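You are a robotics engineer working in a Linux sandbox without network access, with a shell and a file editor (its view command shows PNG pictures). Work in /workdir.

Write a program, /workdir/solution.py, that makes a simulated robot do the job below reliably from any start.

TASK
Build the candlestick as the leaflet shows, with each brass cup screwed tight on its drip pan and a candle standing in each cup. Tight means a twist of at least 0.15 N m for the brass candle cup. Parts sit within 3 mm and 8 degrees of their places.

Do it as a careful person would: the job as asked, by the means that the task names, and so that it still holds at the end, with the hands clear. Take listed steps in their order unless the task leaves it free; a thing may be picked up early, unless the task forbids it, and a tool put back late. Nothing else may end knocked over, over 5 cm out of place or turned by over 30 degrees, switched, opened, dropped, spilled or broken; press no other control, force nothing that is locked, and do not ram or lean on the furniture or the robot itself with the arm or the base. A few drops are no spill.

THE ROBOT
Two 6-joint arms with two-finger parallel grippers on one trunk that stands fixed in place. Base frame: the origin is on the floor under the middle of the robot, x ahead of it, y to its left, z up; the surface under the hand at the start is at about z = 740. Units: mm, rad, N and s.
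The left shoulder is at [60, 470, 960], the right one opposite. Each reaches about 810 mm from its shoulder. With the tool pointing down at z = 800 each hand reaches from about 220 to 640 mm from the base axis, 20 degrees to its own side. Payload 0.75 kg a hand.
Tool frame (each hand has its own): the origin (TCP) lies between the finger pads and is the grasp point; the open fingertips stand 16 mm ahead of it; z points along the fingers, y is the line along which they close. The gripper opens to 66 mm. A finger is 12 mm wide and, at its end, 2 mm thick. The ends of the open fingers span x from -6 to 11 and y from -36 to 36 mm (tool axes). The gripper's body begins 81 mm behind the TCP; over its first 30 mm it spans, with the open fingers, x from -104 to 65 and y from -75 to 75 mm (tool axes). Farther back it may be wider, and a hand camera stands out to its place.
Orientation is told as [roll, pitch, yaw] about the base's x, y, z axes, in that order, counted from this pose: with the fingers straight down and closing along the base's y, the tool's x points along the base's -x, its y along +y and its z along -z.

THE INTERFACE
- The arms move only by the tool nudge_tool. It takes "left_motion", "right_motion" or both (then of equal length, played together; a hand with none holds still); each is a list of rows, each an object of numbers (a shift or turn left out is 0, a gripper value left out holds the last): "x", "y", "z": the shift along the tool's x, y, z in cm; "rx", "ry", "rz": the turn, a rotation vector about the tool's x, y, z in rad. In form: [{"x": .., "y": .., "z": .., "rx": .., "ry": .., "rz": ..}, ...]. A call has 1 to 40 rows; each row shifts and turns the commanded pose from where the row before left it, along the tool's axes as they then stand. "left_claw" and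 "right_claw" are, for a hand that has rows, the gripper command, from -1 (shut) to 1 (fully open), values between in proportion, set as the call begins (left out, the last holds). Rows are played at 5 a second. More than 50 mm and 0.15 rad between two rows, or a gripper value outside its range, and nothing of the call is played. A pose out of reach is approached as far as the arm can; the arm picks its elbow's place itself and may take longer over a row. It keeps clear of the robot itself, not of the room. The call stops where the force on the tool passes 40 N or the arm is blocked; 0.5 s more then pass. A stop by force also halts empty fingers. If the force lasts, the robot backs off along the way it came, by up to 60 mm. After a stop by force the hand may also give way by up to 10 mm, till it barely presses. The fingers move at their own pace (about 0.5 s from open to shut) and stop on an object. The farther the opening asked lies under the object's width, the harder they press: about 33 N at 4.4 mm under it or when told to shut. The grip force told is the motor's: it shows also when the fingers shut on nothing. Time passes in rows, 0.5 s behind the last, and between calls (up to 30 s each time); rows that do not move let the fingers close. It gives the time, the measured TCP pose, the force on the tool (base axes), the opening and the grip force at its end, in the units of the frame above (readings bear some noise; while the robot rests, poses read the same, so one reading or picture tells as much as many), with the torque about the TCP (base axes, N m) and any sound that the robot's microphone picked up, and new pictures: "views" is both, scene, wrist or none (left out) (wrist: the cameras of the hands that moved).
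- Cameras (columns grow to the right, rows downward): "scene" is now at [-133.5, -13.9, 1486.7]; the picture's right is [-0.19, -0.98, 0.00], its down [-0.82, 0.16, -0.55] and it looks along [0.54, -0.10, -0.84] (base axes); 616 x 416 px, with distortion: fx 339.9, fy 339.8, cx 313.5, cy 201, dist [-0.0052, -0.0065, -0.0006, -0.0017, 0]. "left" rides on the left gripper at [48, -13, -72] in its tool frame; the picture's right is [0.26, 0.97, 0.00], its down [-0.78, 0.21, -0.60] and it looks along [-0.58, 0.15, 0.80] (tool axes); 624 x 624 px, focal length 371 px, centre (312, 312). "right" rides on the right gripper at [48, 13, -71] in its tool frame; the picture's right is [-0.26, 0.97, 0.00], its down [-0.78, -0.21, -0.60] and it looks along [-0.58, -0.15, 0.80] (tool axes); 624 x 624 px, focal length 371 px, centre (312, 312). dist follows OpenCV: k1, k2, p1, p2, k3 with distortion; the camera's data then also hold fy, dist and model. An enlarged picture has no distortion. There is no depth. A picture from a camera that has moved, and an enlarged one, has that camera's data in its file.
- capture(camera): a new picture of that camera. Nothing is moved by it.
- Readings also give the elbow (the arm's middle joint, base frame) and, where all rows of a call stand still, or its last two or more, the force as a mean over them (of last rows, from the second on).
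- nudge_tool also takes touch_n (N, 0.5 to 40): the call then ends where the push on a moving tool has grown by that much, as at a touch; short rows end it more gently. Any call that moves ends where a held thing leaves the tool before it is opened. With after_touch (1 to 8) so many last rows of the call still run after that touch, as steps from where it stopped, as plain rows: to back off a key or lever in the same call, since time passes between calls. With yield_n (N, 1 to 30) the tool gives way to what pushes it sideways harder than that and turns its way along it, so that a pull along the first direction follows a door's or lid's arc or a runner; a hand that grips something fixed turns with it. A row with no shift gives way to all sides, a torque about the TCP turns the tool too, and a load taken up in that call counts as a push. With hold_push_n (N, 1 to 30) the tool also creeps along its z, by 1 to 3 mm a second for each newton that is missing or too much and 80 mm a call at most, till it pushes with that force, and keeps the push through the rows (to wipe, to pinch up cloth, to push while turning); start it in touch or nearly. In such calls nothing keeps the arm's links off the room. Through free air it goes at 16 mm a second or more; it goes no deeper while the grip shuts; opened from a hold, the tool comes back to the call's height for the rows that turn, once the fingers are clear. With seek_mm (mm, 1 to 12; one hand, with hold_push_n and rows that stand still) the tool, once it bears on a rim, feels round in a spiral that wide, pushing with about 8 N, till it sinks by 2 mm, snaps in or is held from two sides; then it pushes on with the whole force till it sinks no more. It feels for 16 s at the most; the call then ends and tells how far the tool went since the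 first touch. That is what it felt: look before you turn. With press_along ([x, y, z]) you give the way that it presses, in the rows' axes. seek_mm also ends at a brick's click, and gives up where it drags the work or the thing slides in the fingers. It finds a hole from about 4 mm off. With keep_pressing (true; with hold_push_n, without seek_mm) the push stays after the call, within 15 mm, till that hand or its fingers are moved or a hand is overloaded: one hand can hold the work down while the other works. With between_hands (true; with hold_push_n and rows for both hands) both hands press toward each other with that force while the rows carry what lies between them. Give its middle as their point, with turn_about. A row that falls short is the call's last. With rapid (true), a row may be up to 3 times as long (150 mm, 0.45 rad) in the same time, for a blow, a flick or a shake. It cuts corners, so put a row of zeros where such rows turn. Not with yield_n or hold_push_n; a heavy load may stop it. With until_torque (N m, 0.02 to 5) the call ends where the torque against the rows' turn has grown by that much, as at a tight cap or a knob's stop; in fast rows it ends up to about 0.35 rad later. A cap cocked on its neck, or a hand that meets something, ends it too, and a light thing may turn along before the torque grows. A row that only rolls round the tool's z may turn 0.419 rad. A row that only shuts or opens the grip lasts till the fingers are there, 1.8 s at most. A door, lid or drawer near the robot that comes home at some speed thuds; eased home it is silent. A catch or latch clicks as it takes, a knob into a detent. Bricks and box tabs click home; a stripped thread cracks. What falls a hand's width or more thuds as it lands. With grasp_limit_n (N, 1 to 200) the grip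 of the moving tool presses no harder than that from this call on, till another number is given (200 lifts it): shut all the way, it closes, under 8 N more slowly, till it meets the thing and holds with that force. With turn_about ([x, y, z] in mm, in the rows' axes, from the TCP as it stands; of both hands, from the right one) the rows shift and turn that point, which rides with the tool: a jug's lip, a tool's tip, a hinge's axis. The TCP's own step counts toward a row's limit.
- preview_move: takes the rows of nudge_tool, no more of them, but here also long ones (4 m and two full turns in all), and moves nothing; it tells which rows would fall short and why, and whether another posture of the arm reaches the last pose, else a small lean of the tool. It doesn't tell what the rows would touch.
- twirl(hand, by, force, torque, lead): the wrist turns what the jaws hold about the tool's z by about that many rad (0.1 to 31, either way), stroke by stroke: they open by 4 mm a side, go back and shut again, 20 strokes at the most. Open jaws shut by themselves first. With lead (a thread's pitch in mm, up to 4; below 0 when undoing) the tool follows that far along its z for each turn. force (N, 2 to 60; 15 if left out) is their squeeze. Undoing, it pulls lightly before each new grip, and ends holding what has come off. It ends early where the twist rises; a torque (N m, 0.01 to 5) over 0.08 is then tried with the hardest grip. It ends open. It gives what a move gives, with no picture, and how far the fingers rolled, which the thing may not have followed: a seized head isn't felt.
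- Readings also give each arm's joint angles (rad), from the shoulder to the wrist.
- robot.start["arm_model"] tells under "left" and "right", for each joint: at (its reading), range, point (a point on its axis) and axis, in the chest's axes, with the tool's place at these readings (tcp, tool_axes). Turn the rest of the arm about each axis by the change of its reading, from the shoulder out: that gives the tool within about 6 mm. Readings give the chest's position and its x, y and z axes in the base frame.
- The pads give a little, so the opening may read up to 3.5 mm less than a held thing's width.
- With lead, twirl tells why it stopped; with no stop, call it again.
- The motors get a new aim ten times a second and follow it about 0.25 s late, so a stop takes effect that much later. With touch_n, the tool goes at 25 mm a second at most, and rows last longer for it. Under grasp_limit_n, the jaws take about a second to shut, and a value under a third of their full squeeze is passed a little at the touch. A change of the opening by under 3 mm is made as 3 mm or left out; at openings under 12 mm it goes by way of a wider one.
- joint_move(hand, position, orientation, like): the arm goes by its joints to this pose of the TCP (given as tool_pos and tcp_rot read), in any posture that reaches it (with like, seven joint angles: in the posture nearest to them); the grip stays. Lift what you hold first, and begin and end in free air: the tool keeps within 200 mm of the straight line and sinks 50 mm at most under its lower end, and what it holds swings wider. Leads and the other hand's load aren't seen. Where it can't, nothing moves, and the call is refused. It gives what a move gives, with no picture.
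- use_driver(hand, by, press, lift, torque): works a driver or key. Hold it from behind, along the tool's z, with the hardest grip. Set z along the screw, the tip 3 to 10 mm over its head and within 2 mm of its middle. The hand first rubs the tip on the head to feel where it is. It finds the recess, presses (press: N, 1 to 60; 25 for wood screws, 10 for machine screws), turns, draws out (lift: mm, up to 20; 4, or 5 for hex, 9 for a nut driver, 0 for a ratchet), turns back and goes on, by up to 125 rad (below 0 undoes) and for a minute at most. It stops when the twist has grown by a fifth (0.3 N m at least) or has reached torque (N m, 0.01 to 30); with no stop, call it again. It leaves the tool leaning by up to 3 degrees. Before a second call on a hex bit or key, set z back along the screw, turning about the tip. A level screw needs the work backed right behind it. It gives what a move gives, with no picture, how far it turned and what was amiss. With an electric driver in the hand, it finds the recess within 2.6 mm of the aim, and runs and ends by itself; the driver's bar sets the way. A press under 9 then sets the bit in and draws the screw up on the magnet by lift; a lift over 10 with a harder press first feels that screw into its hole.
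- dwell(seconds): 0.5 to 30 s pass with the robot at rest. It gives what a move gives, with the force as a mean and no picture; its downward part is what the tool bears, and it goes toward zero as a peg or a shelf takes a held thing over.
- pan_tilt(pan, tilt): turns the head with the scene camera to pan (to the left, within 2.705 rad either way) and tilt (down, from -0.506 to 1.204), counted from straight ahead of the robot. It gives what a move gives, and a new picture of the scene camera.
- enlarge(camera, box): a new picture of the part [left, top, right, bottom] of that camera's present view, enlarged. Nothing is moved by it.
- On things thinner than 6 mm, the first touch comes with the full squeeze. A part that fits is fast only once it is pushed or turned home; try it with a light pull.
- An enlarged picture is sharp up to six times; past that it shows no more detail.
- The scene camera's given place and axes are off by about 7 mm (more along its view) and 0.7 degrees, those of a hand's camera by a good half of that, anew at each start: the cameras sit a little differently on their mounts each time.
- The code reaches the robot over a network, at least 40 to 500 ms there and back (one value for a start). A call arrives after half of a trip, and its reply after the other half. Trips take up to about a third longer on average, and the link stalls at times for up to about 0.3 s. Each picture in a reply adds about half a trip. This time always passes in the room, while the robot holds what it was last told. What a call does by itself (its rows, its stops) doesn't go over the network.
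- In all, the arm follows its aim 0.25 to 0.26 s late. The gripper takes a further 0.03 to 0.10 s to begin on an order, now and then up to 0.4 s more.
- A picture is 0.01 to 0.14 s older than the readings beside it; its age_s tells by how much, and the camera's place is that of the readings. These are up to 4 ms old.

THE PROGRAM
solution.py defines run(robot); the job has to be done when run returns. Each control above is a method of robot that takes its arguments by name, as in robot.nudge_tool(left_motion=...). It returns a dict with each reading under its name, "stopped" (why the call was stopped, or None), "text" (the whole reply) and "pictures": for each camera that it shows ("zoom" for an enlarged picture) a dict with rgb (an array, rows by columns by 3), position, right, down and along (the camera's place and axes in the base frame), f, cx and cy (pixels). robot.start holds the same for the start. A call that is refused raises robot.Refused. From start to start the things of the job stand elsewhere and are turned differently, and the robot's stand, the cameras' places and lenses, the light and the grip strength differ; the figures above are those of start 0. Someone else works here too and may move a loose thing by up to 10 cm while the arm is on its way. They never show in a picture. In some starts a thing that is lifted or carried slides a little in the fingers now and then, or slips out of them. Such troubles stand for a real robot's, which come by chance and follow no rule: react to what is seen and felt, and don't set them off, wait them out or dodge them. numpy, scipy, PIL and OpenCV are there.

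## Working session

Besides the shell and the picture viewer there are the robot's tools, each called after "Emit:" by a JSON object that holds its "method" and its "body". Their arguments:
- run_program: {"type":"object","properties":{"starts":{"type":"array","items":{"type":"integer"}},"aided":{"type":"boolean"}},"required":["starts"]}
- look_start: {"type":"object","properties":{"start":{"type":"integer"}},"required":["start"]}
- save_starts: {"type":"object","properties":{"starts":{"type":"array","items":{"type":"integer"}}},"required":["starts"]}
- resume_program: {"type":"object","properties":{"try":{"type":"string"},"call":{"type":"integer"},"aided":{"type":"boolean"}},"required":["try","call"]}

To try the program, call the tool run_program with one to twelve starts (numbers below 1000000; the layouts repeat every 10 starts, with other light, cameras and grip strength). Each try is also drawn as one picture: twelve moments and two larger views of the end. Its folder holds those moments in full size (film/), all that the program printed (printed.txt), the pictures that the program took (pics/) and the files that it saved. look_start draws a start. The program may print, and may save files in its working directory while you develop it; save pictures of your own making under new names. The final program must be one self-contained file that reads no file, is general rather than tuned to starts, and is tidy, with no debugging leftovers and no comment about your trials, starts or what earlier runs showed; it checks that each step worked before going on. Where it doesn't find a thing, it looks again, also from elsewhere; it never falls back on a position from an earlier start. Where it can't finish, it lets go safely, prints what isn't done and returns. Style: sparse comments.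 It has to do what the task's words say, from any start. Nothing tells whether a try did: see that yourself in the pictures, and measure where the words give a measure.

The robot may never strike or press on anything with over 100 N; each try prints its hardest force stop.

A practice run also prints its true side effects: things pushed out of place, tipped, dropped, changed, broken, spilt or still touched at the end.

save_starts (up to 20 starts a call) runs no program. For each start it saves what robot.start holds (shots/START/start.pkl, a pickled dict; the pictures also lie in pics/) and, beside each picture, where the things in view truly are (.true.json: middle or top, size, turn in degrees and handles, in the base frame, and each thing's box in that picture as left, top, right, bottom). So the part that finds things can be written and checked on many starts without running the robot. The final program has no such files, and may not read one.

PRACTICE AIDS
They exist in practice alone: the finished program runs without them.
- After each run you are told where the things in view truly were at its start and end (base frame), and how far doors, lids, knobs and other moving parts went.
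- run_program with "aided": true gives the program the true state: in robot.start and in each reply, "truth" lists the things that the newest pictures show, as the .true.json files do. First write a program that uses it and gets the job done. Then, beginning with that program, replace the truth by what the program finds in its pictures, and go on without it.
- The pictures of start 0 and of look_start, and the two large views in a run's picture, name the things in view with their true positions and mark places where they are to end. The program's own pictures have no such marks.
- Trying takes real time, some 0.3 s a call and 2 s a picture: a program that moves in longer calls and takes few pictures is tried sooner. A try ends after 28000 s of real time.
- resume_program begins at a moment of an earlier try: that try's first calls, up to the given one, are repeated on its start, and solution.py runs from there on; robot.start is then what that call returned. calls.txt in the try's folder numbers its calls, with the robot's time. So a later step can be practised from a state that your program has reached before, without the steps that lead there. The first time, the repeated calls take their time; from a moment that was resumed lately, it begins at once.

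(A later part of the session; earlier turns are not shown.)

```bash
cd /workdir; ls; wc -l dev/*.py; cat build.py; cat mk.sh
```

```text
D.pkl
G.pkl
G2.pkl
G3.pkl
__pycache__
a.png
a.txt
b.png
b.txt
build.py
dev
dev_bak1
devlib.py
fd.py
fp.py
gm.py
gm2.py
gv.py
k1.py
k2.py
lag.py
lf.py
lg.sh
load.py
m.png
m2.png
mk.sh
mock.py
mock_a.png
mock_a.txt
mock_b.png
mock_b.txt
mont.py
pics
rack.py
reh.py
runs
shots
show.py
solution.py
st.py
st2.py
start0
sub.py
t1.py
t2.py
t3.py
t4.py
t5.py
t6.py
t7.py
t8.py
t9.py
td.py
tm.py
tm2.py
tm3.py
tp.py
why.py
why2.py
x1.py
x2.py
    92 dev/a_core.py
    63 dev/b_arm.py
    52 dev/base0.py
    54 dev/c_old.py
   132 dev/c_shapes.py
   243 dev/d_edges.py
    13 dev/dbg.py
   194 dev/e_find.py
   133 dev/f_belief.py
   163 dev/g_hand.py
   186 dev/h_plan.py
   149 dev/i_eyes.py
   283 dev/j_skills.py
   324 dev/k_plan.py
   134 dev/l_job.py
   109 dev/z_dev.py
  2324 total
import glob,sys
opts=dict(RESUME=None,STEPS=99,VERBOSE=0,KEEP=1,TRUTH=1); extra=''
for a in sys.argv[1:]:
    if '=' in a: k,v=a.split('=',1); opts[k]=eval(v) if k!='RESUME' else (v.split(':')[0],int(v.split(':')[1]))
    elif a!='final': extra+=open(a).read()
s=''.join(open(f).read()+'\n' for f in sorted(glob.glob('/workdir/dev/[a-y]_*.py')) if 'c_old' not in f).rstrip('\n')+'\n'
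if 'final' not in sys.argv: s+=''.join(f'{k}={v!r}\n' for k,v in opts.items())+open('/workdir/dev/z_dev.py').read()+extra
compile(s,'solution.py','exec'); open('/workdir/solution.py','w').write(s); print(len(s.split('\n')),'lines')
export OMP_NUM_THREADS=1 OPENBLAS_NUM_THREADS=1
(O=mock_a.png timeout 570 python3 mock.py $1 > mock_a.txt 2>&1 & O=mock_b.png timeout 570 python3 mock.py $2 > mock_b.txt 2>&1; wait); cat mock_a.txt mock_b.txt
```

```bash
cd /workdir; cat dev/a_core.py dev/b_arm.py dev/c_shapes.py
```

```text
"""Builds the candlestick: foot, ball, long arm, spacer, short arm, pans, cups, candles."""
from collections import namedtuple
from functools import lru_cache

import cv2
import numpy as np
from scipy.interpolate import CubicSpline
from scipy.spatial import cKDTree
from scipy.spatial.transform import Rotation

TABLE = 740.0
UP = np.array([0.0, 0.0, 1.0])
HANDS = ("left", "right")


# ---------------------------------------------------------------- geometry

def rot_x(a):
    c, s = np.cos(a), np.sin(a)
    return np.array([[1, 0, 0], [0, c, -s], [0, s, c]])


def rot_y(a):
    c, s = np.cos(a), np.sin(a)
    return np.array([[c, 0, s], [0, 1, 0], [-s, 0, c]])


def rot_z(a):
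    c, s = np.cos(a), np.sin(a)
    return np.array([[c, -s, 0], [s, c, 0], [0, 0, 1]])


def rot_exp(w):
    return cv2.Rodrigues(np.asarray(w, float))[0]


def rot_log(R):
    return Rotation.from_matrix(R).as_rotvec()


def frame(p=(0, 0, 0), R=None):
    T = np.eye(4)
    T[:3, 3] = p
    if R is not None:
        T[:3, :3] = R
    return T


def inv(T):
    return frame(-T[:3, :3].T @ T[:3, 3], T[:3, :3].T)


def apply(T, X):
    return np.asarray(X, float) @ T[:3, :3].T + T[:3, 3]


def twist(v):
    return frame(v[:3], rot_exp(v[3:]))


def untwist(T):
    return np.r_[T[:3, 3], rot_log(T[:3, :3])]


def shifted(T, d):
    return frame(T[:3, 3] + d, T[:3, :3])


def blend(A, B, s):
    w = rot_log(A[:3, :3].T @ B[:3, :3])
    return frame(A[:3, 3] + s * (B[:3, 3] - A[:3, 3]), A[:3, :3] @ rot_exp(s * w))


def norm(v):
    return float(np.linalg.norm(v))


def unit(v):
    return np.asarray(v, float) / max(norm(v), 1e-9)


def wrap(a, period=2 * np.pi):
    return (a + period / 2) % period - period / 2


def heading(v):
    return float(np.arctan2(v[1], v[0]))


def flat(az):
    return np.array([np.cos(az), np.sin(az), 0.0])


# ---------------------------------------------------------------- kinematics

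SHOULDER = {"left": np.array([60.0, 470.0, 960.0]), "right": np.array([60.0, -470.0, 960.0])}
UPPER, FORE, WRIST = 305.9, 300.0, 200.0
ELBOW_OFFSET = 0.1974
DOWNWARD = np.diag([-1.0, 1.0, -1.0])
FLANGE = rot_y(np.pi / 2)
LOWEST = np.array([-2.6, -2.9, 0.22, -2.5, 0.22, -2.9])
HIGHEST = np.array([2.6, -0.17, 2.75, 2.5, 2.1, 2.9])


def turns(axis, angles):
    """Rotation matrices about one coordinate axis, for an array of angles."""
    i, j = (axis + 1) % 3, (axis + 2) % 3
    R = np.zeros(np.shape(angles) + (3, 3))
    R[..., axis, axis] = 1
    R[..., i, i] = R[..., j, j] = np.cos(angles)
    R[..., j, i] = np.sin(angles)
    R[..., i, j] = -R[..., j, i]
    return R


def frames(p, R):
    T = np.zeros(np.broadcast_shapes(np.shape(p)[:-1], np.shape(R)[:-2]) + (4, 4))
    T[..., :3, :3], T[..., :3, 3], T[..., 3, 3] = R, p, 1
    return T


def links(hand, q):
    """Elbow, wrist centre and tool frame for joint angles (swing, upper arm, elbow, roll, pitch, roll)."""
    swing = turns(2, q[..., 0])
    elbow = SHOULDER[hand] + UPPER * (swing @ turns(1, q[..., 1]))[..., 0]
    fore = swing @ turns(1, q[..., 1] + q[..., 2])
    wrist = elbow + FORE * fore[..., 0]
    R = fore @ turns(0, q[..., 3]) @ turns(1, q[..., 4]) @ turns(0, q[..., 5]) @ FLANGE
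    return elbow, wrist, frames(wrist + WRIST * R[..., 2], R)


def forward(hand, q):
    return links(hand, q)[2]


def backward(hand, T):
    """Joint angles for tool frames; out of reach the elbow comes out straight."""
    w = T[..., :3, 3] - WRIST * T[..., :3, 2] - SHOULDER[hand]
    far = np.linalg.norm(w, axis=-1)
    d = np.clip(far, 50, UPPER + FORE - 1e-3)
    swing = np.arctan2(w[..., 1], w[..., 0])
    upper = -np.arcsin(w[..., 2] / far) - np.arccos((UPPER ** 2 + d ** 2 - FORE ** 2) / (2 * UPPER * d))
    bend = np.arccos((d ** 2 - UPPER ** 2 - FORE ** 2) / (2 * UPPER * FORE))
    M = turns(1, -upper - bend) @ turns(2, -swing) @ T[..., :3, :3] @ FLANGE.T
    return np.stack([swing, upper, bend, np.arctan2(M[..., 1, 0], -M[..., 2, 0]),
                     np.arccos(np.clip(M[..., 0, 0], -1, 1)), np.arctan2(M[..., 0, 1], M[..., 0, 2])], -1)


def leeway(q):
    """Distance to the nearest joint limit; below zero the posture is not used."""
    return np.minimum(q - LOWEST, HIGHEST - q).min(-1)


def read_pose(reply, hand):
    return frame(reply[hand + "_tool_pos"], Rotation.from_euler("xyz", reply[hand + "_tcp_rot"]).as_matrix() @ DOWNWARD)

# ---------------------------------------------------------------- shapes of the parts

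IRON, BRASS, WAX, STEEL, BLACK, LINE = range(6)


def ring(r, z, n=32, x=0.0, phase=0.0):
    a = phase + np.arange(n) * 2 * np.pi / n
    return np.stack([x + r * np.cos(a), r * np.sin(a), np.full(n, float(z))], 1)


def square(side, z):
    return ring(side / np.sqrt(2), z, 4, phase=np.pi / 4)


def lathe(profile, n=32, x=0.0):
    return np.vstack([ring(r, z, n, x) for r, z in profile])


def grid(xs, ys, zs):
    return np.array([(x, y, z) for x in xs for y in ys for z in zs], float)


def balls(centres, r):
    return np.c_[centres, np.full(len(centres), float(r))]


def column(r, low, high, x=0.0):
    return balls([(x, 0, z) for z in np.linspace(low, high, int((high - low) / r) + 2)], r)


class Shape:
    """Convex pieces (points, stuff) and inner outlines (points, piece, side they show on, near or far half, pixels per mm needed)."""

    def __init__(self, pieces, loops=(), roughness=0.1):
        self.V = np.vstack([p[0] for p in list(pieces) + list(loops)])
        ends = np.cumsum([0] + [len(p[0]) for p in list(pieces) + list(loops)])
        spans = list(zip(ends[:-1], ends[1:]))
        self.pieces = [(a, b, p[1]) for (a, b), p in zip(spans, pieces)]
        self.loops = [(a, b) + tuple(p[1:]) for (a, b), p in zip(spans[len(pieces):], loops)]
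        self.middle = (self.V.min(0) + self.V.max(0)) / 2
        self.radius = float(np.linalg.norm(self.V - self.middle, axis=1).max())
        self.stuff, self.roughness = pieces[0][1], roughness


class Kind:
    """A kind of part: its shape, spheres that cover it, its turn symmetry (0: round) and where the fingers take it.

    grip is (height on the axis, how far ahead of the TCP that point lies, width, turns of the closing line in degrees).
    """

    def __init__(self, name, shape, spheres, symmetry, grip, count=1, side=None):
        self.name, self.shape, self.spheres, self.symmetry = name, shape, np.vstack(spheres), symmetry
        self.grip, self.count, self.side = grip, count, side
        self.height = float(shape.V[:, 2].max())


def stud(top, length, x=0.0):
    return lathe([(2.89, top - length), (2.89, top - 1.0), (2.09, top)], 12, x), STEEL


def arm_kind(name, low, high, reach, seat, top, path, grip):
    """The origin is under the hub; the path is the middle line of one strap."""
    pieces = [(lathe([(10.5, 0), (12.9, 2.36), (12.9, high - low - 1.6), (11.3, high - low)], 24), IRON)]
    path = np.array(path) - [0, low]
    k = np.r_[0, np.cumsum(np.linalg.norm(np.diff(path, axis=0), axis=1) ** 0.5)]
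    line = CubicSpline(k, path, bc_type="natural")(np.linspace(0, k[-1], 13))
    along = np.gradient(line, axis=0, edge_order=2)
    across = along[:, ::-1] * [-1, 1] / np.linalg.norm(along, axis=1)[:, None]
    seat, top = seat - low, top - low
    spheres = [column(13.5, 7, high - low - 7)]
    for s in (1, -1):
        cuts = [[[s * q[0], y, q[1]] for q in (p + 2.24 * n, p - 2.24 * n) for y in (-7.8, 7.8)] for p, n in zip(line, across)]
        pieces += [(np.array(a + b), IRON) for a, b in zip(cuts, cuts[1:])]
        pieces += [(lathe([(7.8, seat - 7.1), (11.9, seat - 3.1), (11.9, seat)], 24, s * reach), IRON), stud(top, top - seat, s * reach)]
        spheres += [balls(np.c_[s * line[1:, 0], np.zeros(12), line[1:, 1]], 8.5),
                    [(s * reach, 0, seat - 5, 12), (s * reach, 0, top - 5, 5)]]
    kind = Kind(name, Shape(pieces, [(square(10.84, high - low), 0, 1, 0, 0)]), spheres, 2, grip, side=8.0)
    kind.reach, kind.seat, kind.hub, kind.stud = reach, seat, high - low, top - seat
    return kind


ROUND = range(0, 360, 15)
POST_TOP, POST_SQUARE, POST_BASE = 157.4, 138.0, 22.0
FOOT = Kind("foot", Shape([(lathe([(63.2, 0), (62.7, 6.9), (45, 14.0), (25, 19.9), (12, POST_BASE)], 48), IRON),
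                           (np.vstack([square(9.63, POST_BASE), square(9.63, POST_SQUARE), square(5.62, 143.1)]), IRON),
                           stud(POST_TOP, 14.3)]),
            [balls(ring(50, -2, 20), 14.5), balls(ring(28, -2, 8), 22), [(0, 0, 0, 24)], column(7, 26, 151)],
            4, (70, 0, 9.6, range(0, 360, 90)))
BALL = Kind("ball", Shape([(lathe([(14.3, 0), (17.1, 5), (19.3, 10), (20.2, 15), (20.8, 20), (20.2, 25), (19.6, 30),
                                   (16.3, 37.4), (7.7, 40)]), IRON)], [(square(10.8, 40), 0, 1, 0, 0)]),
            [[(0, 0, 20, 22)]], 4, (20, 10, 41, ROUND), side=20.6)
SPACER = Kind("spacer", Shape([(lathe(zip((11, 12.5, 13.1, 13.3, 13.5, 13.3, 13.1, 12.5, 11), np.linspace(0, 34, 9)), 8), BRASS)],
                              [(square(10.85, 34), 0, 1, 0, 0)]),
              [column(14, 8, 26)], 4, (18, 6, 25, np.arange(22.5, 360, 45)), side=12.4)
LONG = arm_kind("long arm", 30.04, 46.6, 117.9, 44.55, 57.4, [(10, 38.6), (25, 36), (45, 21.6), (65, 7.5), (85, 2.7), (105.3, 9),
                                                              (114.7, 22), (118, 39)], (8.5, 9, 25.8, (0, 180)))
SHORT = arm_kind("short arm", 22.04, 54.6, 81.9, 34.7, 47.2, [(10, 30.9), (20, 28.2), (34, 15), (47, 5.1), (60, 1.9), (75.7, 9),
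                                                              (80.4, 19), (82.2, 30)], (24, 8, 25.8, ROUND))
PAN = Kind("pan", Shape([(lathe([(14, 0), (25.05, 2.8), (26.1, 10.8)]), IRON)],
                        [(ring(24.5, 10.8), 0, 1, 0, 2), (ring(26.1, 10.8), 0, 1, 1, 2), (ring(23.6, 4.55), 0, 1, -1, 0),
                         (ring(3.63, 2.9, 12), 0, 1, 0, 0)]),
           [balls(ring(18, 5, 10), 9), [(0, 0, 2, 9)]], 0, (8, 11.5, 52, ROUND), 5)
CUP = Kind("cup", Shape([(lathe([(10.3, 0), (10.3, 6.9)], 24), BRASS), (lathe([(10.3, 6.9), (13.1, 11.9), (13.3, 34.4)], 24), BRASS)],
                        [(ring(12, 34.4, 24), 1, 1, 0, 0)]),
           [column(14, 9, 26)], 0, (24, 6.5, 26.5, ROUND), 5, side=13.3)
CANDLE = Kind("candle", Shape([(lathe([(9, 0), (10.4, 4), (10.4, 71.9), (4.1, 78.9)], 24), WAX)], [(ring(10.4, 71.9, 24), 0, 1, 1, 0)]),
              [column(11, 8, 72), [(0, 0, 82, 4)]], 0, (58, 2, 20.8, ROUND), 5, side=10.4)
RACK = Kind("rack", Shape([(grid(np.clip((x - 24, x + 24), -114.5, 114.5), (-17.8, 17.8), (0, 20)), WAX) for x in range(-96, 97, 48)]
                          + [(grid((s * 114.5, s * 136.5), (-12, 12), (0, 3)), IRON) for s in (1, -1)],
                          [(ring(11.2, 20, 16, 48 * (k - 2)), k, 1, 0, 0) for k in range(5)], roughness=1.2),
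            [balls(grid(np.linspace(-108.5, 108.5, 21), (-11.8, 11.8), (5, 14)), 6), balls(grid(np.linspace(-108.5, 108.5, 15), [0], [14]), 6),
             balls(grid((-131, -120, 120, 131), (-6, 6), [-1]), 7)], 2, None)
KINDS = (FOOT, BALL, LONG, SPACER, SHORT, PAN, CUP, CANDLE, RACK)


def section(z, back, front, inner, outer):
    return [[x, y, z] for x in (back, front) for y in (inner, outer)]


def jaws(width, *sections):
    return Shape([(np.array(sum(piece, [])) * [1, s, 1] + [0, s * width / 2, 0], BLACK) for s in (1, -1) for piece in sections])


def blades(width):
    return jaws(width, (section(16, -5, 5, -0.05, 1.5), [[-23.7, 4.9, -38], [14.8, 4.9, -38], [16.3, 23.5, -38], [-23.7, 23.5, -38]]))


def roots(width):
    return jaws(width, (section(-36, -23, 15, 4.5, 24), section(-40, -24.5, 18, 4.5, 27), section(-47, -26.5, 21, 4.5, 30),
                        section(-54, -29, 21, 5, 31), section(-60, -31, 17, 5, 32)),
                (section(-60, -31, 17, 5, 32), section(-78, -31, 15, 5, 32)))
```

```bash
cd /workdir; cat dev/d_edges.py dev/e_find.py
```

```text
# ---------------------------------------------------------------- pictures and edge fitting

class View:
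    """A picture as brightness and yellowness, with the lens and the camera's frame."""

    def __init__(self, rgb, f, cx, cy, T):
        self.rgb, self.f, self.c, self.T = rgb, f, np.array([cx, cy]), T
        self.h, self.w = rgb.shape[:2]
        self._layers = None

    @classmethod
    def of(cls, pic):
        T = frame(pic["position"], np.stack([pic["right"], pic["down"], pic["along"]], 1))
        T[:3, :3] = Rotation.from_matrix(T[:3, :3]).as_matrix()
        return cls(np.ascontiguousarray(pic["rgb"][..., :3]), pic["f"], pic["cx"] - 0.5, pic["cy"] - 0.5, T)

    @classmethod
    def stitched(cls, pics, f):
        tiles = [cls.of(pic) for pic in pics]
        low = np.min([-v.c / v.f for v in tiles], 0)
        size = ((np.max([([v.w, v.h] - v.c) / v.f for v in tiles], 0) - low) * f).astype(int)
        rgb = np.zeros((size[1], size[0], 3), np.uint8)
        for v in tiles:
            M = np.c_[np.eye(2) * f / v.f, -f * (low + v.c / v.f)]
            cv2.warpAffine(v.rgb, M, tuple(size), rgb, cv2.INTER_LINEAR, cv2.BORDER_TRANSPARENT)
        return cls(rgb, f, *(-low * f), tiles[0].T)

    @property
    def layers(self):
        if self._layers is None:
            c = cv2.GaussianBlur(self.rgb.astype(np.float32), (0, 0), 0.7)
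            self._layers = cv2.transform(c, np.float32([[0.33, 0.42, 0.25], [0.6, 0.4, -1.0]]))
        return self._layers

    def pixel(self, P):
        return self.c + self.f * P[..., :2] / np.maximum(P[..., 2:], 5.0)

    def project(self, X):
        return self.pixel(apply(inv(self.T), X))

    def ray(self, uv):
        d = (np.asarray(uv, float) - self.c) / self.f
        return np.concatenate([d, np.ones(d.shape[:-1] + (1,))], -1) @ self.T[:3, :3].T

    def on_plane(self, uv, z):
        d = self.ray(uv)
        return self.T[:3, 3] + d * (z - self.T[2, 3]) / d[..., 2:]

    def inside(self, uv, rim=3):
        return (uv[..., 0] > rim) & (uv[..., 0] < self.w - 1 - rim) & (uv[..., 1] > rim) & (uv[..., 1] < self.h - 1 - rim)

    def silhouette(self, bodies, scale=1.0, corner=(0, 0), size=None):
        mask = np.zeros(size or (round(self.h * scale), round(self.w * scale)), np.uint8)
        for shape, T in bodies:
            P = apply(T, shape.V)
            uv = np.round(np.clip((self.pixel(P) + 0.5) * scale - 0.5 - corner, -9000, 9000) * 8).astype(np.int32)
            for a, b, stuff in shape.pieces:
                if P[a:b, 2].min() > 5 or stuff == BLACK:
                    cv2.fillConvexPoly(mask, cv2.convexHull(uv[a:b]), 1, cv2.LINE_8, 3)
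        return mask

    def sample(self, uv, image=None):
        uv = np.asarray(uv, np.float32)
        image = self.layers if image is None else image
        out = cv2.remap(image, uv.reshape(len(uv), -1, 2), None, cv2.INTER_LINEAR, borderMode=cv2.BORDER_REPLICATE)
        return out.reshape(uv.shape[:-1] + image.shape[2:])


class Outline:
    """Points on the visible edges of bodies (shape, frame in the camera); the first `count` bodies give points."""

    def __init__(self, view, bodies, count, step=5.0, margin=2.0):
        polygons, halves = [], {}
        for k, (shape, T) in enumerate(bodies):
            P = apply(T, shape.V)
            uv = view.pixel(P)
            first = len(polygons)
            for a, b, stuff in shape.pieces:
                ok = P[a:b, 2].min() > 5 or stuff == BLACK
                hull = a + cv2.convexHull(uv[a:b].astype(np.float32), returnPoints=False)[:, 0]
                polygons.append((k, hull, uv[hull], stuff, norm(P[a:b].mean(0)), -1, ok))
            eye = inv(T)[:3, 3]
            for a, b, piece, side, half, finest in shape.loops if k < count else ():
                middle = shape.V[a:b].mean(0)
                sight = eye - middle
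                if side * sight[2] > 0.25 * norm(sight) and polygons[first + piece][6] and view.f > finest * norm(sight):
                    loop = np.arange(a, b)
                    if cv2.contourArea(uv[loop].astype(np.float32), True) < 0:
                        loop = loop[::-1]
                    halves[len(polygons)] = half * (shape.V[loop] - middle) @ sight >= 0
                    polygons.append((k, loop, uv[loop], LINE, 0.0, first + piece, True))
        self.label = np.full((view.h, view.w), -1, np.int16)
        for i in sorted(range(len(polygons)), key=lambda i: -polygons[i][4]):
            if polygons[i][5] < 0 and polygons[i][6]:
                corners = np.round(np.clip(polygons[i][2], -9000, 9000) * 8).astype(np.int32)
                cv2.fillConvexPoly(self.label, corners, i, cv2.LINE_8, 3)
        rows = []
        for i, (k, index, uv, stuff, _, host, ok) in enumerate(polygons):
            if k >= count or not ok:
                continue
            side = np.roll(uv, -1, 0) - uv
            size = np.maximum(np.hypot(*side.T), 1e-6)
            arc = np.r_[0, np.cumsum(size)]
            s = np.arange(step / 2, min(arc[-1], 4000), step)
            j = np.searchsorted(arc, s) - 1
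            if i in halves:
                s, j = s[halves[i][j]], j[halves[i][j]]
            mix = (s - arc[j]) / size[j]
            rows.append(np.c_[uv[j] + side[j] * mix[:, None], side[j, 1] / size[j], -side[j, 0] / size[j],
                              index[j], np.roll(index, -1)[j], mix, np.full((len(s), 4), (k, stuff, i, host))])
        rows = np.vstack(rows) if rows else np.zeros((0, 11))
        rows = rows[view.inside(rows[:, :2], margin + 3)]
        stuffs = np.array([p[3] for p in polygons] + [-1])
        owners = np.array([p[0] for p in polygons] + [-1])

        def label_at(offset):
            at = np.round(rows[:, :2] + offset * rows[:, 2:4]).astype(int)
            return self.label[at[:, 1], at[:, 0]]

        inner, outer, rim = label_at(-1.5), label_at(margin), label_at(0.9)
        body, stuff, piece, host = rows[:, 7:].T.astype(int)
        shown = (owners[inner] == body) & (stuffs[inner] == stuff) & (label_at(0) >= 0)
        behind = np.array([p[4] for p in polygons] + [1e9])
        dark = np.isin(stuffs, (IRON, BLACK))
        clear = lambda j: (j < 0) | ((behind[j] > behind[piece]) & (stuffs[j] != stuff) & ~(dark[j] & dark[piece]))
        keep = np.where(host < 0, shown & clear(outer) & (clear(rim) | (rim == piece)), (inner == host) & (outer == host))
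        if bodies[0][0].stuff == IRON and len(rows):
            light, yellow = view.sample(rows[:, :2] - 2 * rows[:, 2:4]).T
            keep &= yellow < 0.55 * (light + 10)
        rows = rows[keep]
        self.owner = owners
        self.uv, self.normal = rows[:, :2], rows[:, 2:4]
        self.a, self.b, self.mix = rows[:, 4].astype(int), rows[:, 5].astype(int), rows[:, 6:7]
        self.body, self.stuff = rows[:, 7].astype(int), rows[:, 8].astype(int)
        self.X = np.zeros((len(rows), 3))
        for k in range(count):
            m = self.body == k
            V = bodies[k][0].V
            self.X[m] = V[self.a[m]] * (1 - self.mix[m]) + V[self.b[m]] * self.mix[m]


def edge_strength(inner, outer, stuff):
    """How well the step from the inner to the outer colour suits an edge of that stuff."""
    level = 0.5 * (inner[..., 0] + outer[..., 0]) + 25
    light = (outer[..., 0] - inner[..., 0]) / level
    yellow = (inner[..., 1] - outer[..., 1]) / level
    stuff = stuff.reshape((-1,) + (1,) * (light.ndim - 1))
    dark = np.hypot(np.maximum(light, -0.35 * light), 0.8 * np.minimum(yellow, 0))
    gold = np.hypot(np.maximum(yellow, 0), 0.35 * light)
    return np.where((stuff == BRASS) | (stuff == WAX), gold,
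                    np.where((stuff == LINE) | (stuff == STEEL), np.hypot(light, 0.7 * yellow), dark))


def best_shift(view, line, reach):
    """The shift of the whole outline, in pixels, that puts it on edges, and how well it does."""
    pick = np.unique(np.linspace(0, len(line.uv) - 1, 140).astype(int))
    stride = max(1.5, reach / 20)
    grid = np.arange(-reach, reach + 0.1, stride)
    shifts = np.stack(np.meshgrid(grid, grid), -1).reshape(-1, 2)
    shifts = shifts[np.hypot(*shifts.T) <= reach]
    at = line.uv[pick, None] + shifts
    off = line.normal[pick, None] * max(1.5, 0.8 * stride)
    strength = edge_strength(view.sample(at - off), view.sample(at + off), line.stuff[pick])
    score = (strength / (strength + 0.15) * view.inside(at)).mean(0) * (1 - 0.12 * (shifts ** 2).sum(1) / reach ** 2)
    return shifts[np.argmax(score)], float(score.max())


def find_edges(view, line, reach):
    """For each outline point: how far along its normal the edge lies, and a weight."""
    steps = np.arange(-int(reach) - 2, int(reach) + 3)
    at = line.uv[:, None] + line.normal[:, None] * steps[:, None]
    side = line.normal[:, None, ::-1] * [-1.3, 1.3]
    strip = (view.sample(at - side) + view.sample(at) + view.sample(at + side)) / 3
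    strength = edge_strength(strip[:, :-2], strip[:, 2:], line.stuff)
    slope = np.linalg.norm((strip[:, 2:] - strip[:, :-2]) * np.float32([1, 0.7]), axis=2)
    peak = (slope[:, 1:-1] >= slope[:, :-2]) & (slope[:, 1:-1] >= slope[:, 2:])
    merit = strength[:, 1:-1] / (strength[:, 1:-1] + 0.25) * peak * np.exp(-0.5 * (steps[2:-2] / (0.7 * reach)) ** 2)
    j = merit.argmax(1) + 1
    i = np.arange(len(j))
    before, here, after = slope[i, j - 1], slope[i, j], slope[i, j + 1]
    offset = steps[j + 1] + np.clip(0.5 * (before - after) / np.minimum(before - 2 * here + after, -1e-6), -0.5, 0.5)
    weight = np.clip((strength[i, j] - 0.035) / 0.12, 0, 1) * peak[i, j - 1]
    return offset, weight


def edge_rows(view, line, frames):
    """Change of each point's normal offset with a small move (shift, turn) of its body in its own axes."""
    J = np.zeros((len(line.uv), 6))
    for k, T in enumerate(frames):
        m = line.body == k
        P = apply(T, line.X[m])
        n = line.normal[m]
        g = view.f / P[:, 2:] * np.c_[n, -(n * P[:, :2]).sum(1) / P[:, 2]] @ T[:3, :3]
        J[m] = np.c_[g, np.cross(line.X[m], g)]
    return J


class Fit:
    """Frame T of a rigid group in the camera; H and v say what the edges alone tell about a small move from it."""

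    def __init__(self, T, H, v, count, points):
        self.T, self.H, self.v, self.count, self.points = T, H, v, count, points
        self.share, self.believed = count / max(points, 1), False


def fit_edges(view, group, T, prior, hiding=(), search=0.0, reaches=(7, 5, 3, 2.5, 2)):
    """Fits a group [(shape, frame in the group)] whose frame in the camera is near T; prior is a 6 x 6 information matrix."""
    start = T

    def outline(T):
        return Outline(view, [(s, T @ F) for s, F in group] + list(hiding), len(group), step)

    size = max(norm(apply(F, s.middle)) * 0.3 + s.radius for s, F in group) * view.f / max(T[2, 3], 40)
    step = float(np.clip(size / 18, 2.5, 7))
    grain = float(np.clip(0.35 * view.f / norm(T[:3, 3]), 1, 1.7)) if group[0][0].stuff != BLACK else 1.0
    for index, reach in enumerate(((None,) if search else ()) + tuple(reaches)):
        line = outline(T)
        if len(line.uv) < 10:
            return Fit(start, np.zeros((6, 6)), np.zeros(6), 0, 0)
        for k, (_, F) in enumerate(group):
            line.X[line.body == k] = apply(F, line.X[line.body == k])
        line.body[:] = 0
        J = edge_rows(view, line, [T])
        if reach is None:
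            offset = line.normal @ best_shift(view, line, search)[0]
            weight, reach = np.ones(len(offset)), 1e3
        else:
            reach *= grain
            offset, weight = find_edges(view, line, reach)
        moved, move = untwist(inv(start) @ T), np.zeros(6)
        noise = max(0.6, 0.3 * min(reach, 6)) * np.sqrt(max(1.0, len(offset) / 40))
        for scale in (1.0, 0.5, 0.35, 0.35):
            w = weight / (1 + ((offset - J @ move) / (scale * reach)) ** 2) ** 2 / noise ** 2
            H, v = (J.T * w) @ J, (J.T * w) @ offset
            move = np.linalg.solve(H + prior, v - prior @ moved)
        T = T @ twist(move)
    good = (np.abs(offset - J @ move) < grain) & (weight > 0.3)
    return Fit(T, H, v - H @ move, int(good.sum()), len(good))


def spread(*sigmas):
    return np.diag(1 / np.array(sigmas, float) ** 2)

# ---------------------------------------------------------------- finding parts on the table

BENCH = np.array([[190.0, -520.0], [830.0, 620.0]])
UPRIGHT, LYING, UPSIDE_DOWN = range(3)


def on_bench(X, rim=0.0):
    return ((X[..., :2] > BENCH[0] + rim) & (X[..., :2] < BENCH[1] - rim)).all(-1)


def resting(kind, rest, xy=(0, 0), yaw=0.0):
    """Frame of a part that rests on the table with its middle over xy."""
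    R = rot_z(yaw) @ (np.eye(3), rot_x(-np.pi / 2), rot_x(np.pi))[rest]
    middle = R @ kind.shape.middle
    z = kind.side - middle[2] if rest == LYING else -(kind.shape.V @ R[2]).min()
    return frame((xy[0] - middle[0], xy[1] - middle[1], TABLE + z), R)


def rest_of(T):
    return UPRIGHT if T[2, 2] > 0.7 else UPSIDE_DOWN if T[2, 2] < -0.7 else LYING


def rests_of(kind, anyhow):
    if not anyhow:
        return [LYING if kind is CUP else UPRIGHT]
    return [UPRIGHT] + [LYING] * bool(kind.side) + [UPSIDE_DOWN] * (kind in (PAN, CUP))


def yaw_of(T):
    return heading(T[:3, 2]) - np.pi / 2 if rest_of(T) == LYING else heading(T[:3, 0])


def rested(kind, T):
    return resting(kind, rest_of(T), apply(T, kind.shape.middle), yaw_of(T))


def in_own_axes(T, sigmas):
    """Covariance of a small move of T, given sigmas along and about the axes that T is told in."""
    R = np.kron(np.eye(2), T[:3, :3])
    return R.T @ np.diag(np.square(sigmas)) @ R


class Colours:
    """Maps of how dark, how yellow and how much like the bare table each pixel is."""

    def __init__(self, view):
        rgb = cv2.GaussianBlur(view.rgb, (0, 0), 0.8).astype(np.float32)
        light, yellow, red = cv2.split(cv2.transform(rgb, np.float32([[0.33, 0.42, 0.25], [0.6, 0.4, -1], [1, -1, 0]])))
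        yellow, red = yellow / (light + 10), red / (light + 10)
        uv = np.stack(np.meshgrid(np.arange(0, view.w, 6), np.arange(0, view.h, 6)), -1)
        top = on_bench(view.on_plane(uv, TABLE), 70) & (view.ray(uv)[..., 2] < 0) & (light[::6, ::6] > 45)
        level, tint, flush = np.log(light[::6, ::6] + 1), yellow[::6, ::6], red[::6, ::6]
        top |= top.sum() < 50
        grey = top & (tint < np.percentile(tint[top], 40) + 0.08)
        x, y = uv[..., 0] / view.w - 0.5, uv[..., 1] / view.h - 0.5
        terms = np.stack([x * 0 + 1, x, y, x * x, x * y, y * y], -1)
        base = np.full(level.shape, np.percentile(level[grey], 60))
        for band in (0.3, 0.22, 0.16):
            use = grey & (np.abs(level - base) < band)
            A = terms[use]
            base = terms @ np.linalg.solve(A.T @ A + np.diag([1e-6, 1, 1, 3, 3, 3]), A.T @ level[use])
        self.light = light / cv2.resize(np.exp(base).astype(np.float32), (view.w, view.h))
        yellow, red = yellow - np.median(tint[use]), red - np.median(flush[use])
        self.yellow = np.clip((yellow - 0.16) / 0.2, 0, 1)
        self.dark = np.clip((0.72 - self.light) / 0.25, 0, 1) * (1 - self.yellow)
        size = int(22 * view.f / max(view.T[2, 3] - TABLE, 150) * -view.T[2, 2]) // 2 * 2 + 1
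        self.filled = cv2.morphologyEx(self.dark, cv2.MORPH_CLOSE, np.ones((size, size), np.uint8))
        self.coloured = (yellow > 0.2) | (np.abs(red) > 0.13)
        self.bare = ~self.coloured & (self.light > 0.62) & (self.light < 1.24)

    def of(self, kind):
        return self.filled if kind is PAN else self.dark if kind.shape.stuff == IRON else self.yellow


def yaws_of(kind, rest):
    period = 2 * np.pi if rest == LYING else np.pi if kind.symmetry == 2 else 0
    steps = period * max(kind.shape.radius, 22) / 11
    return np.linspace(0, period, int(steps) + 1, endpoint=False)


def proposals(view, colour, kind, rests, taken, region):
    """Places where the part's silhouette fits the colour map: (score, frame), best first."""
    height = view.T[2, 3] - TABLE
    cell, scale = max(0.15 * height, 25.0), min(1.0, 0.55 * height / view.f)
    small = cv2.resize(colour * (1 - 0.6 * taken), None, fx=scale, fy=scale, interpolation=cv2.INTER_AREA)
    pad = 200
    small = cv2.copyMakeBorder(small, pad, pad, pad, pad, cv2.BORDER_CONSTANT)
    to_small = lambda X: (view.project(X) + 0.5) * scale - 0.5
    camera, found = inv(view.T), []
    for x in np.arange(region[0][0], region[1][0], cell) + cell / 2:
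        for y in np.arange(region[0][1], region[1][1], cell) + cell / 2:
            for rest in rests:
                middle = apply(resting(kind, rest, (x, y)), kind.shape.middle)
                depth = apply(camera, middle)[2]
                if depth < 60 or not view.inside(view.project(middle), -20):
                    continue
                at = to_small(middle)
                reach = np.ceil(np.abs(to_small(middle + square(cell + 8, 0)) - at).max(0)).astype(int)
                half = int(1.25 * kind.shape.radius * view.f * scale / depth) + 4
                corner = np.round(at).astype(int) - half
                low, high = corner - reach + pad, corner + reach + 2 * half + 1 + pad
                window = small[max(low[1], 0):high[1], max(low[0], 0):high[0]]
                if window.shape != tuple(high - low)[::-1] or window.sum() < 25:
                    continue
                for yaw in yaws_of(kind, rest):
                    T = resting(kind, rest, (x, y), yaw)
                    mask = view.silhouette([(kind.shape, camera @ T)], scale, corner, (2 * half + 1,) * 2)
                    if window.sum() < 0.4 * mask.sum():
                        break
                    rim = cv2.dilate(mask, np.ones((5, 5), np.uint8)) - mask
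                    score = cv2.matchTemplate(window, np.float32(mask / mask.sum() - rim / rim.sum()), cv2.TM_CCORR)
                    for j, i in np.argwhere((score > 0.2) & (score == cv2.dilate(score, np.ones((7, 7), np.uint8)))):
                        X = view.on_plane((at + (i, j) - reach + 0.5) / scale - 0.5, middle[2])
                        if np.abs(X - middle).max() < cell / 2 + 6:
                            found.append((float(score[j, i]), shifted(T, X - middle)))
    kept = []
    for score, T in sorted(found, key=lambda f: -f[0]):
        near = [K for _, K in kept if norm(apply(K, kind.shape.middle) - apply(T, kind.shape.middle)) < 14]
        if len(near) < 4 and not any(np.trace(K[:3, :3].T @ T[:3, :3]) > 2.97 for K in near):
            kept.append((score, T))
    return kept


def overlapping(view, shape, T, bodies):
    """Those of the bodies (in the camera's frame) that may touch the shape's outline in the picture."""
    P = apply(T, shape.middle)
    kept = []
    for other, F in bodies:
        Q = apply(F, other.middle)
        apart = np.arccos(np.clip(unit(P) @ unit(Q), -1, 1))
        if apart < 1.15 * (shape.radius / norm(P) + other.radius / norm(Q)) + 0.08 or other.stuff == BLACK:
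            kept.append((other, F))
    return kept


def spheres_at(kind, T):
    return np.c_[apply(T, kind.spheres[:, :3]), kind.spheres[:, 3]]


def gap(A, B):
    """Smallest distance between two sets of spheres."""
    if not len(A) or not len(B):
        return 1e3
    return float((np.linalg.norm(A[:, None, :3] - B[:, :3], axis=2) - A[:, 3:] - B[:, 3]).min())


class Sighting:
    """A proposal fitted to the edges; merit weighs edges met and colour covered."""

    def __init__(self, view, colours, kind, T, bodies):
        camera = inv(view.T)
        hiding = overlapping(view, kind.shape, camera @ T, bodies)
        turning = 0.25 if kind.symmetry or rest_of(T) == LYING else 0.01
        sight = np.r_[T[:3, :3].T @ (T[:3, 3] - view.T[:3, 3]) * 0.02, 0, 0, 0]
        prior = np.linalg.inv(in_own_axes(T, (5, 5, 1.5, 0.012, 0.012, turning)) + np.outer(sight, sight))
        spins = np.arange(4) * np.pi / 8 if kind.symmetry == 4 and rest_of(T) != LYING else (0,)
        reach = max(4.0, 6 * view.f / norm(apply(camera, T[:3, 3])))
        fits = [fit_edges(view, [(kind.shape, np.eye(4))], camera @ T @ frame(R=rot_z(spin)), prior, hiding,
                          1.4 * reach if kind.shape.stuff == IRON else 0, (reach, 0.7 * reach, 3, 2, 2)) for spin in spins]
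        self.kind, self.fit = kind, max(fits, key=lambda f: f.share)
        T = view.T @ self.fit.T
        rest = rest_of(T)
        middle = apply(resting(kind, rest), kind.shape.middle)
        xy = view.on_plane(view.project(apply(T, kind.shape.middle)), middle[2])
        self.T = resting(kind, rest, xy, yaw_of(T))
        line = Outline(view, [(kind.shape, self.fit.T)] + hiding, 1, 3)
        shown = (line.owner[line.label] == 0) & (line.label >= 0)
        if kind.shape.stuff == IRON:
            shown &= colours.yellow < 0.9
        self.fill = float(colours.of(kind)[shown].mean()) if shown.any() else 0.0
        self.seen = shown.sum() / max(view.silhouette([(kind.shape, self.fit.T)]).sum(), 1)
        self.merit = self.fit.share * min(1.0, self.fill / 0.7) * min(1.0, self.seen / 0.7) ** 0.5 * (0.85 if rest == UPSIDE_DOWN else 1)


def detect(view, wanted, known, hiding=(), region=BENCH, colours=None):
    """Finds the wanted parts {kind: (how many, rests)} beside the known ones [(kind, frame)]."""
    colours = colours or Colours(view)
    camera, known, found = inv(view.T), list(known), []
    bodies = lambda: [(kind.shape, camera @ T) for kind, T in known] + list(hiding)
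    missing = lambda kind: wanted[kind][0] - sum(s.kind is kind for s in found)
    free = lambda kind, T: all(gap(spheres_at(kind, T), spheres_at(*k)) > -7 for k in known)
    for least in (0.72, 0.5):
        taken, sightings = view.silhouette(bodies()).astype(np.float32), []
        for kind, (_, rests) in wanted.items():
            if missing(kind):
                places = [T for _, T in proposals(view, colours.of(kind), kind, rests, taken, region) if free(kind, T)]
                tries = (missing(kind) + 7) * min(4, sum(len(yaws_of(kind, rest)) for rest in rests))
                sightings += [Sighting(view, colours, kind, T, bodies()) for T in places[:tries]]
        for s in sorted(sightings, key=lambda s: -s.merit):
            if s.merit > least and missing(s.kind) and free(s.kind, s.T):
                found.append(s)
                known.append((s.kind, s.T))
    return found
```

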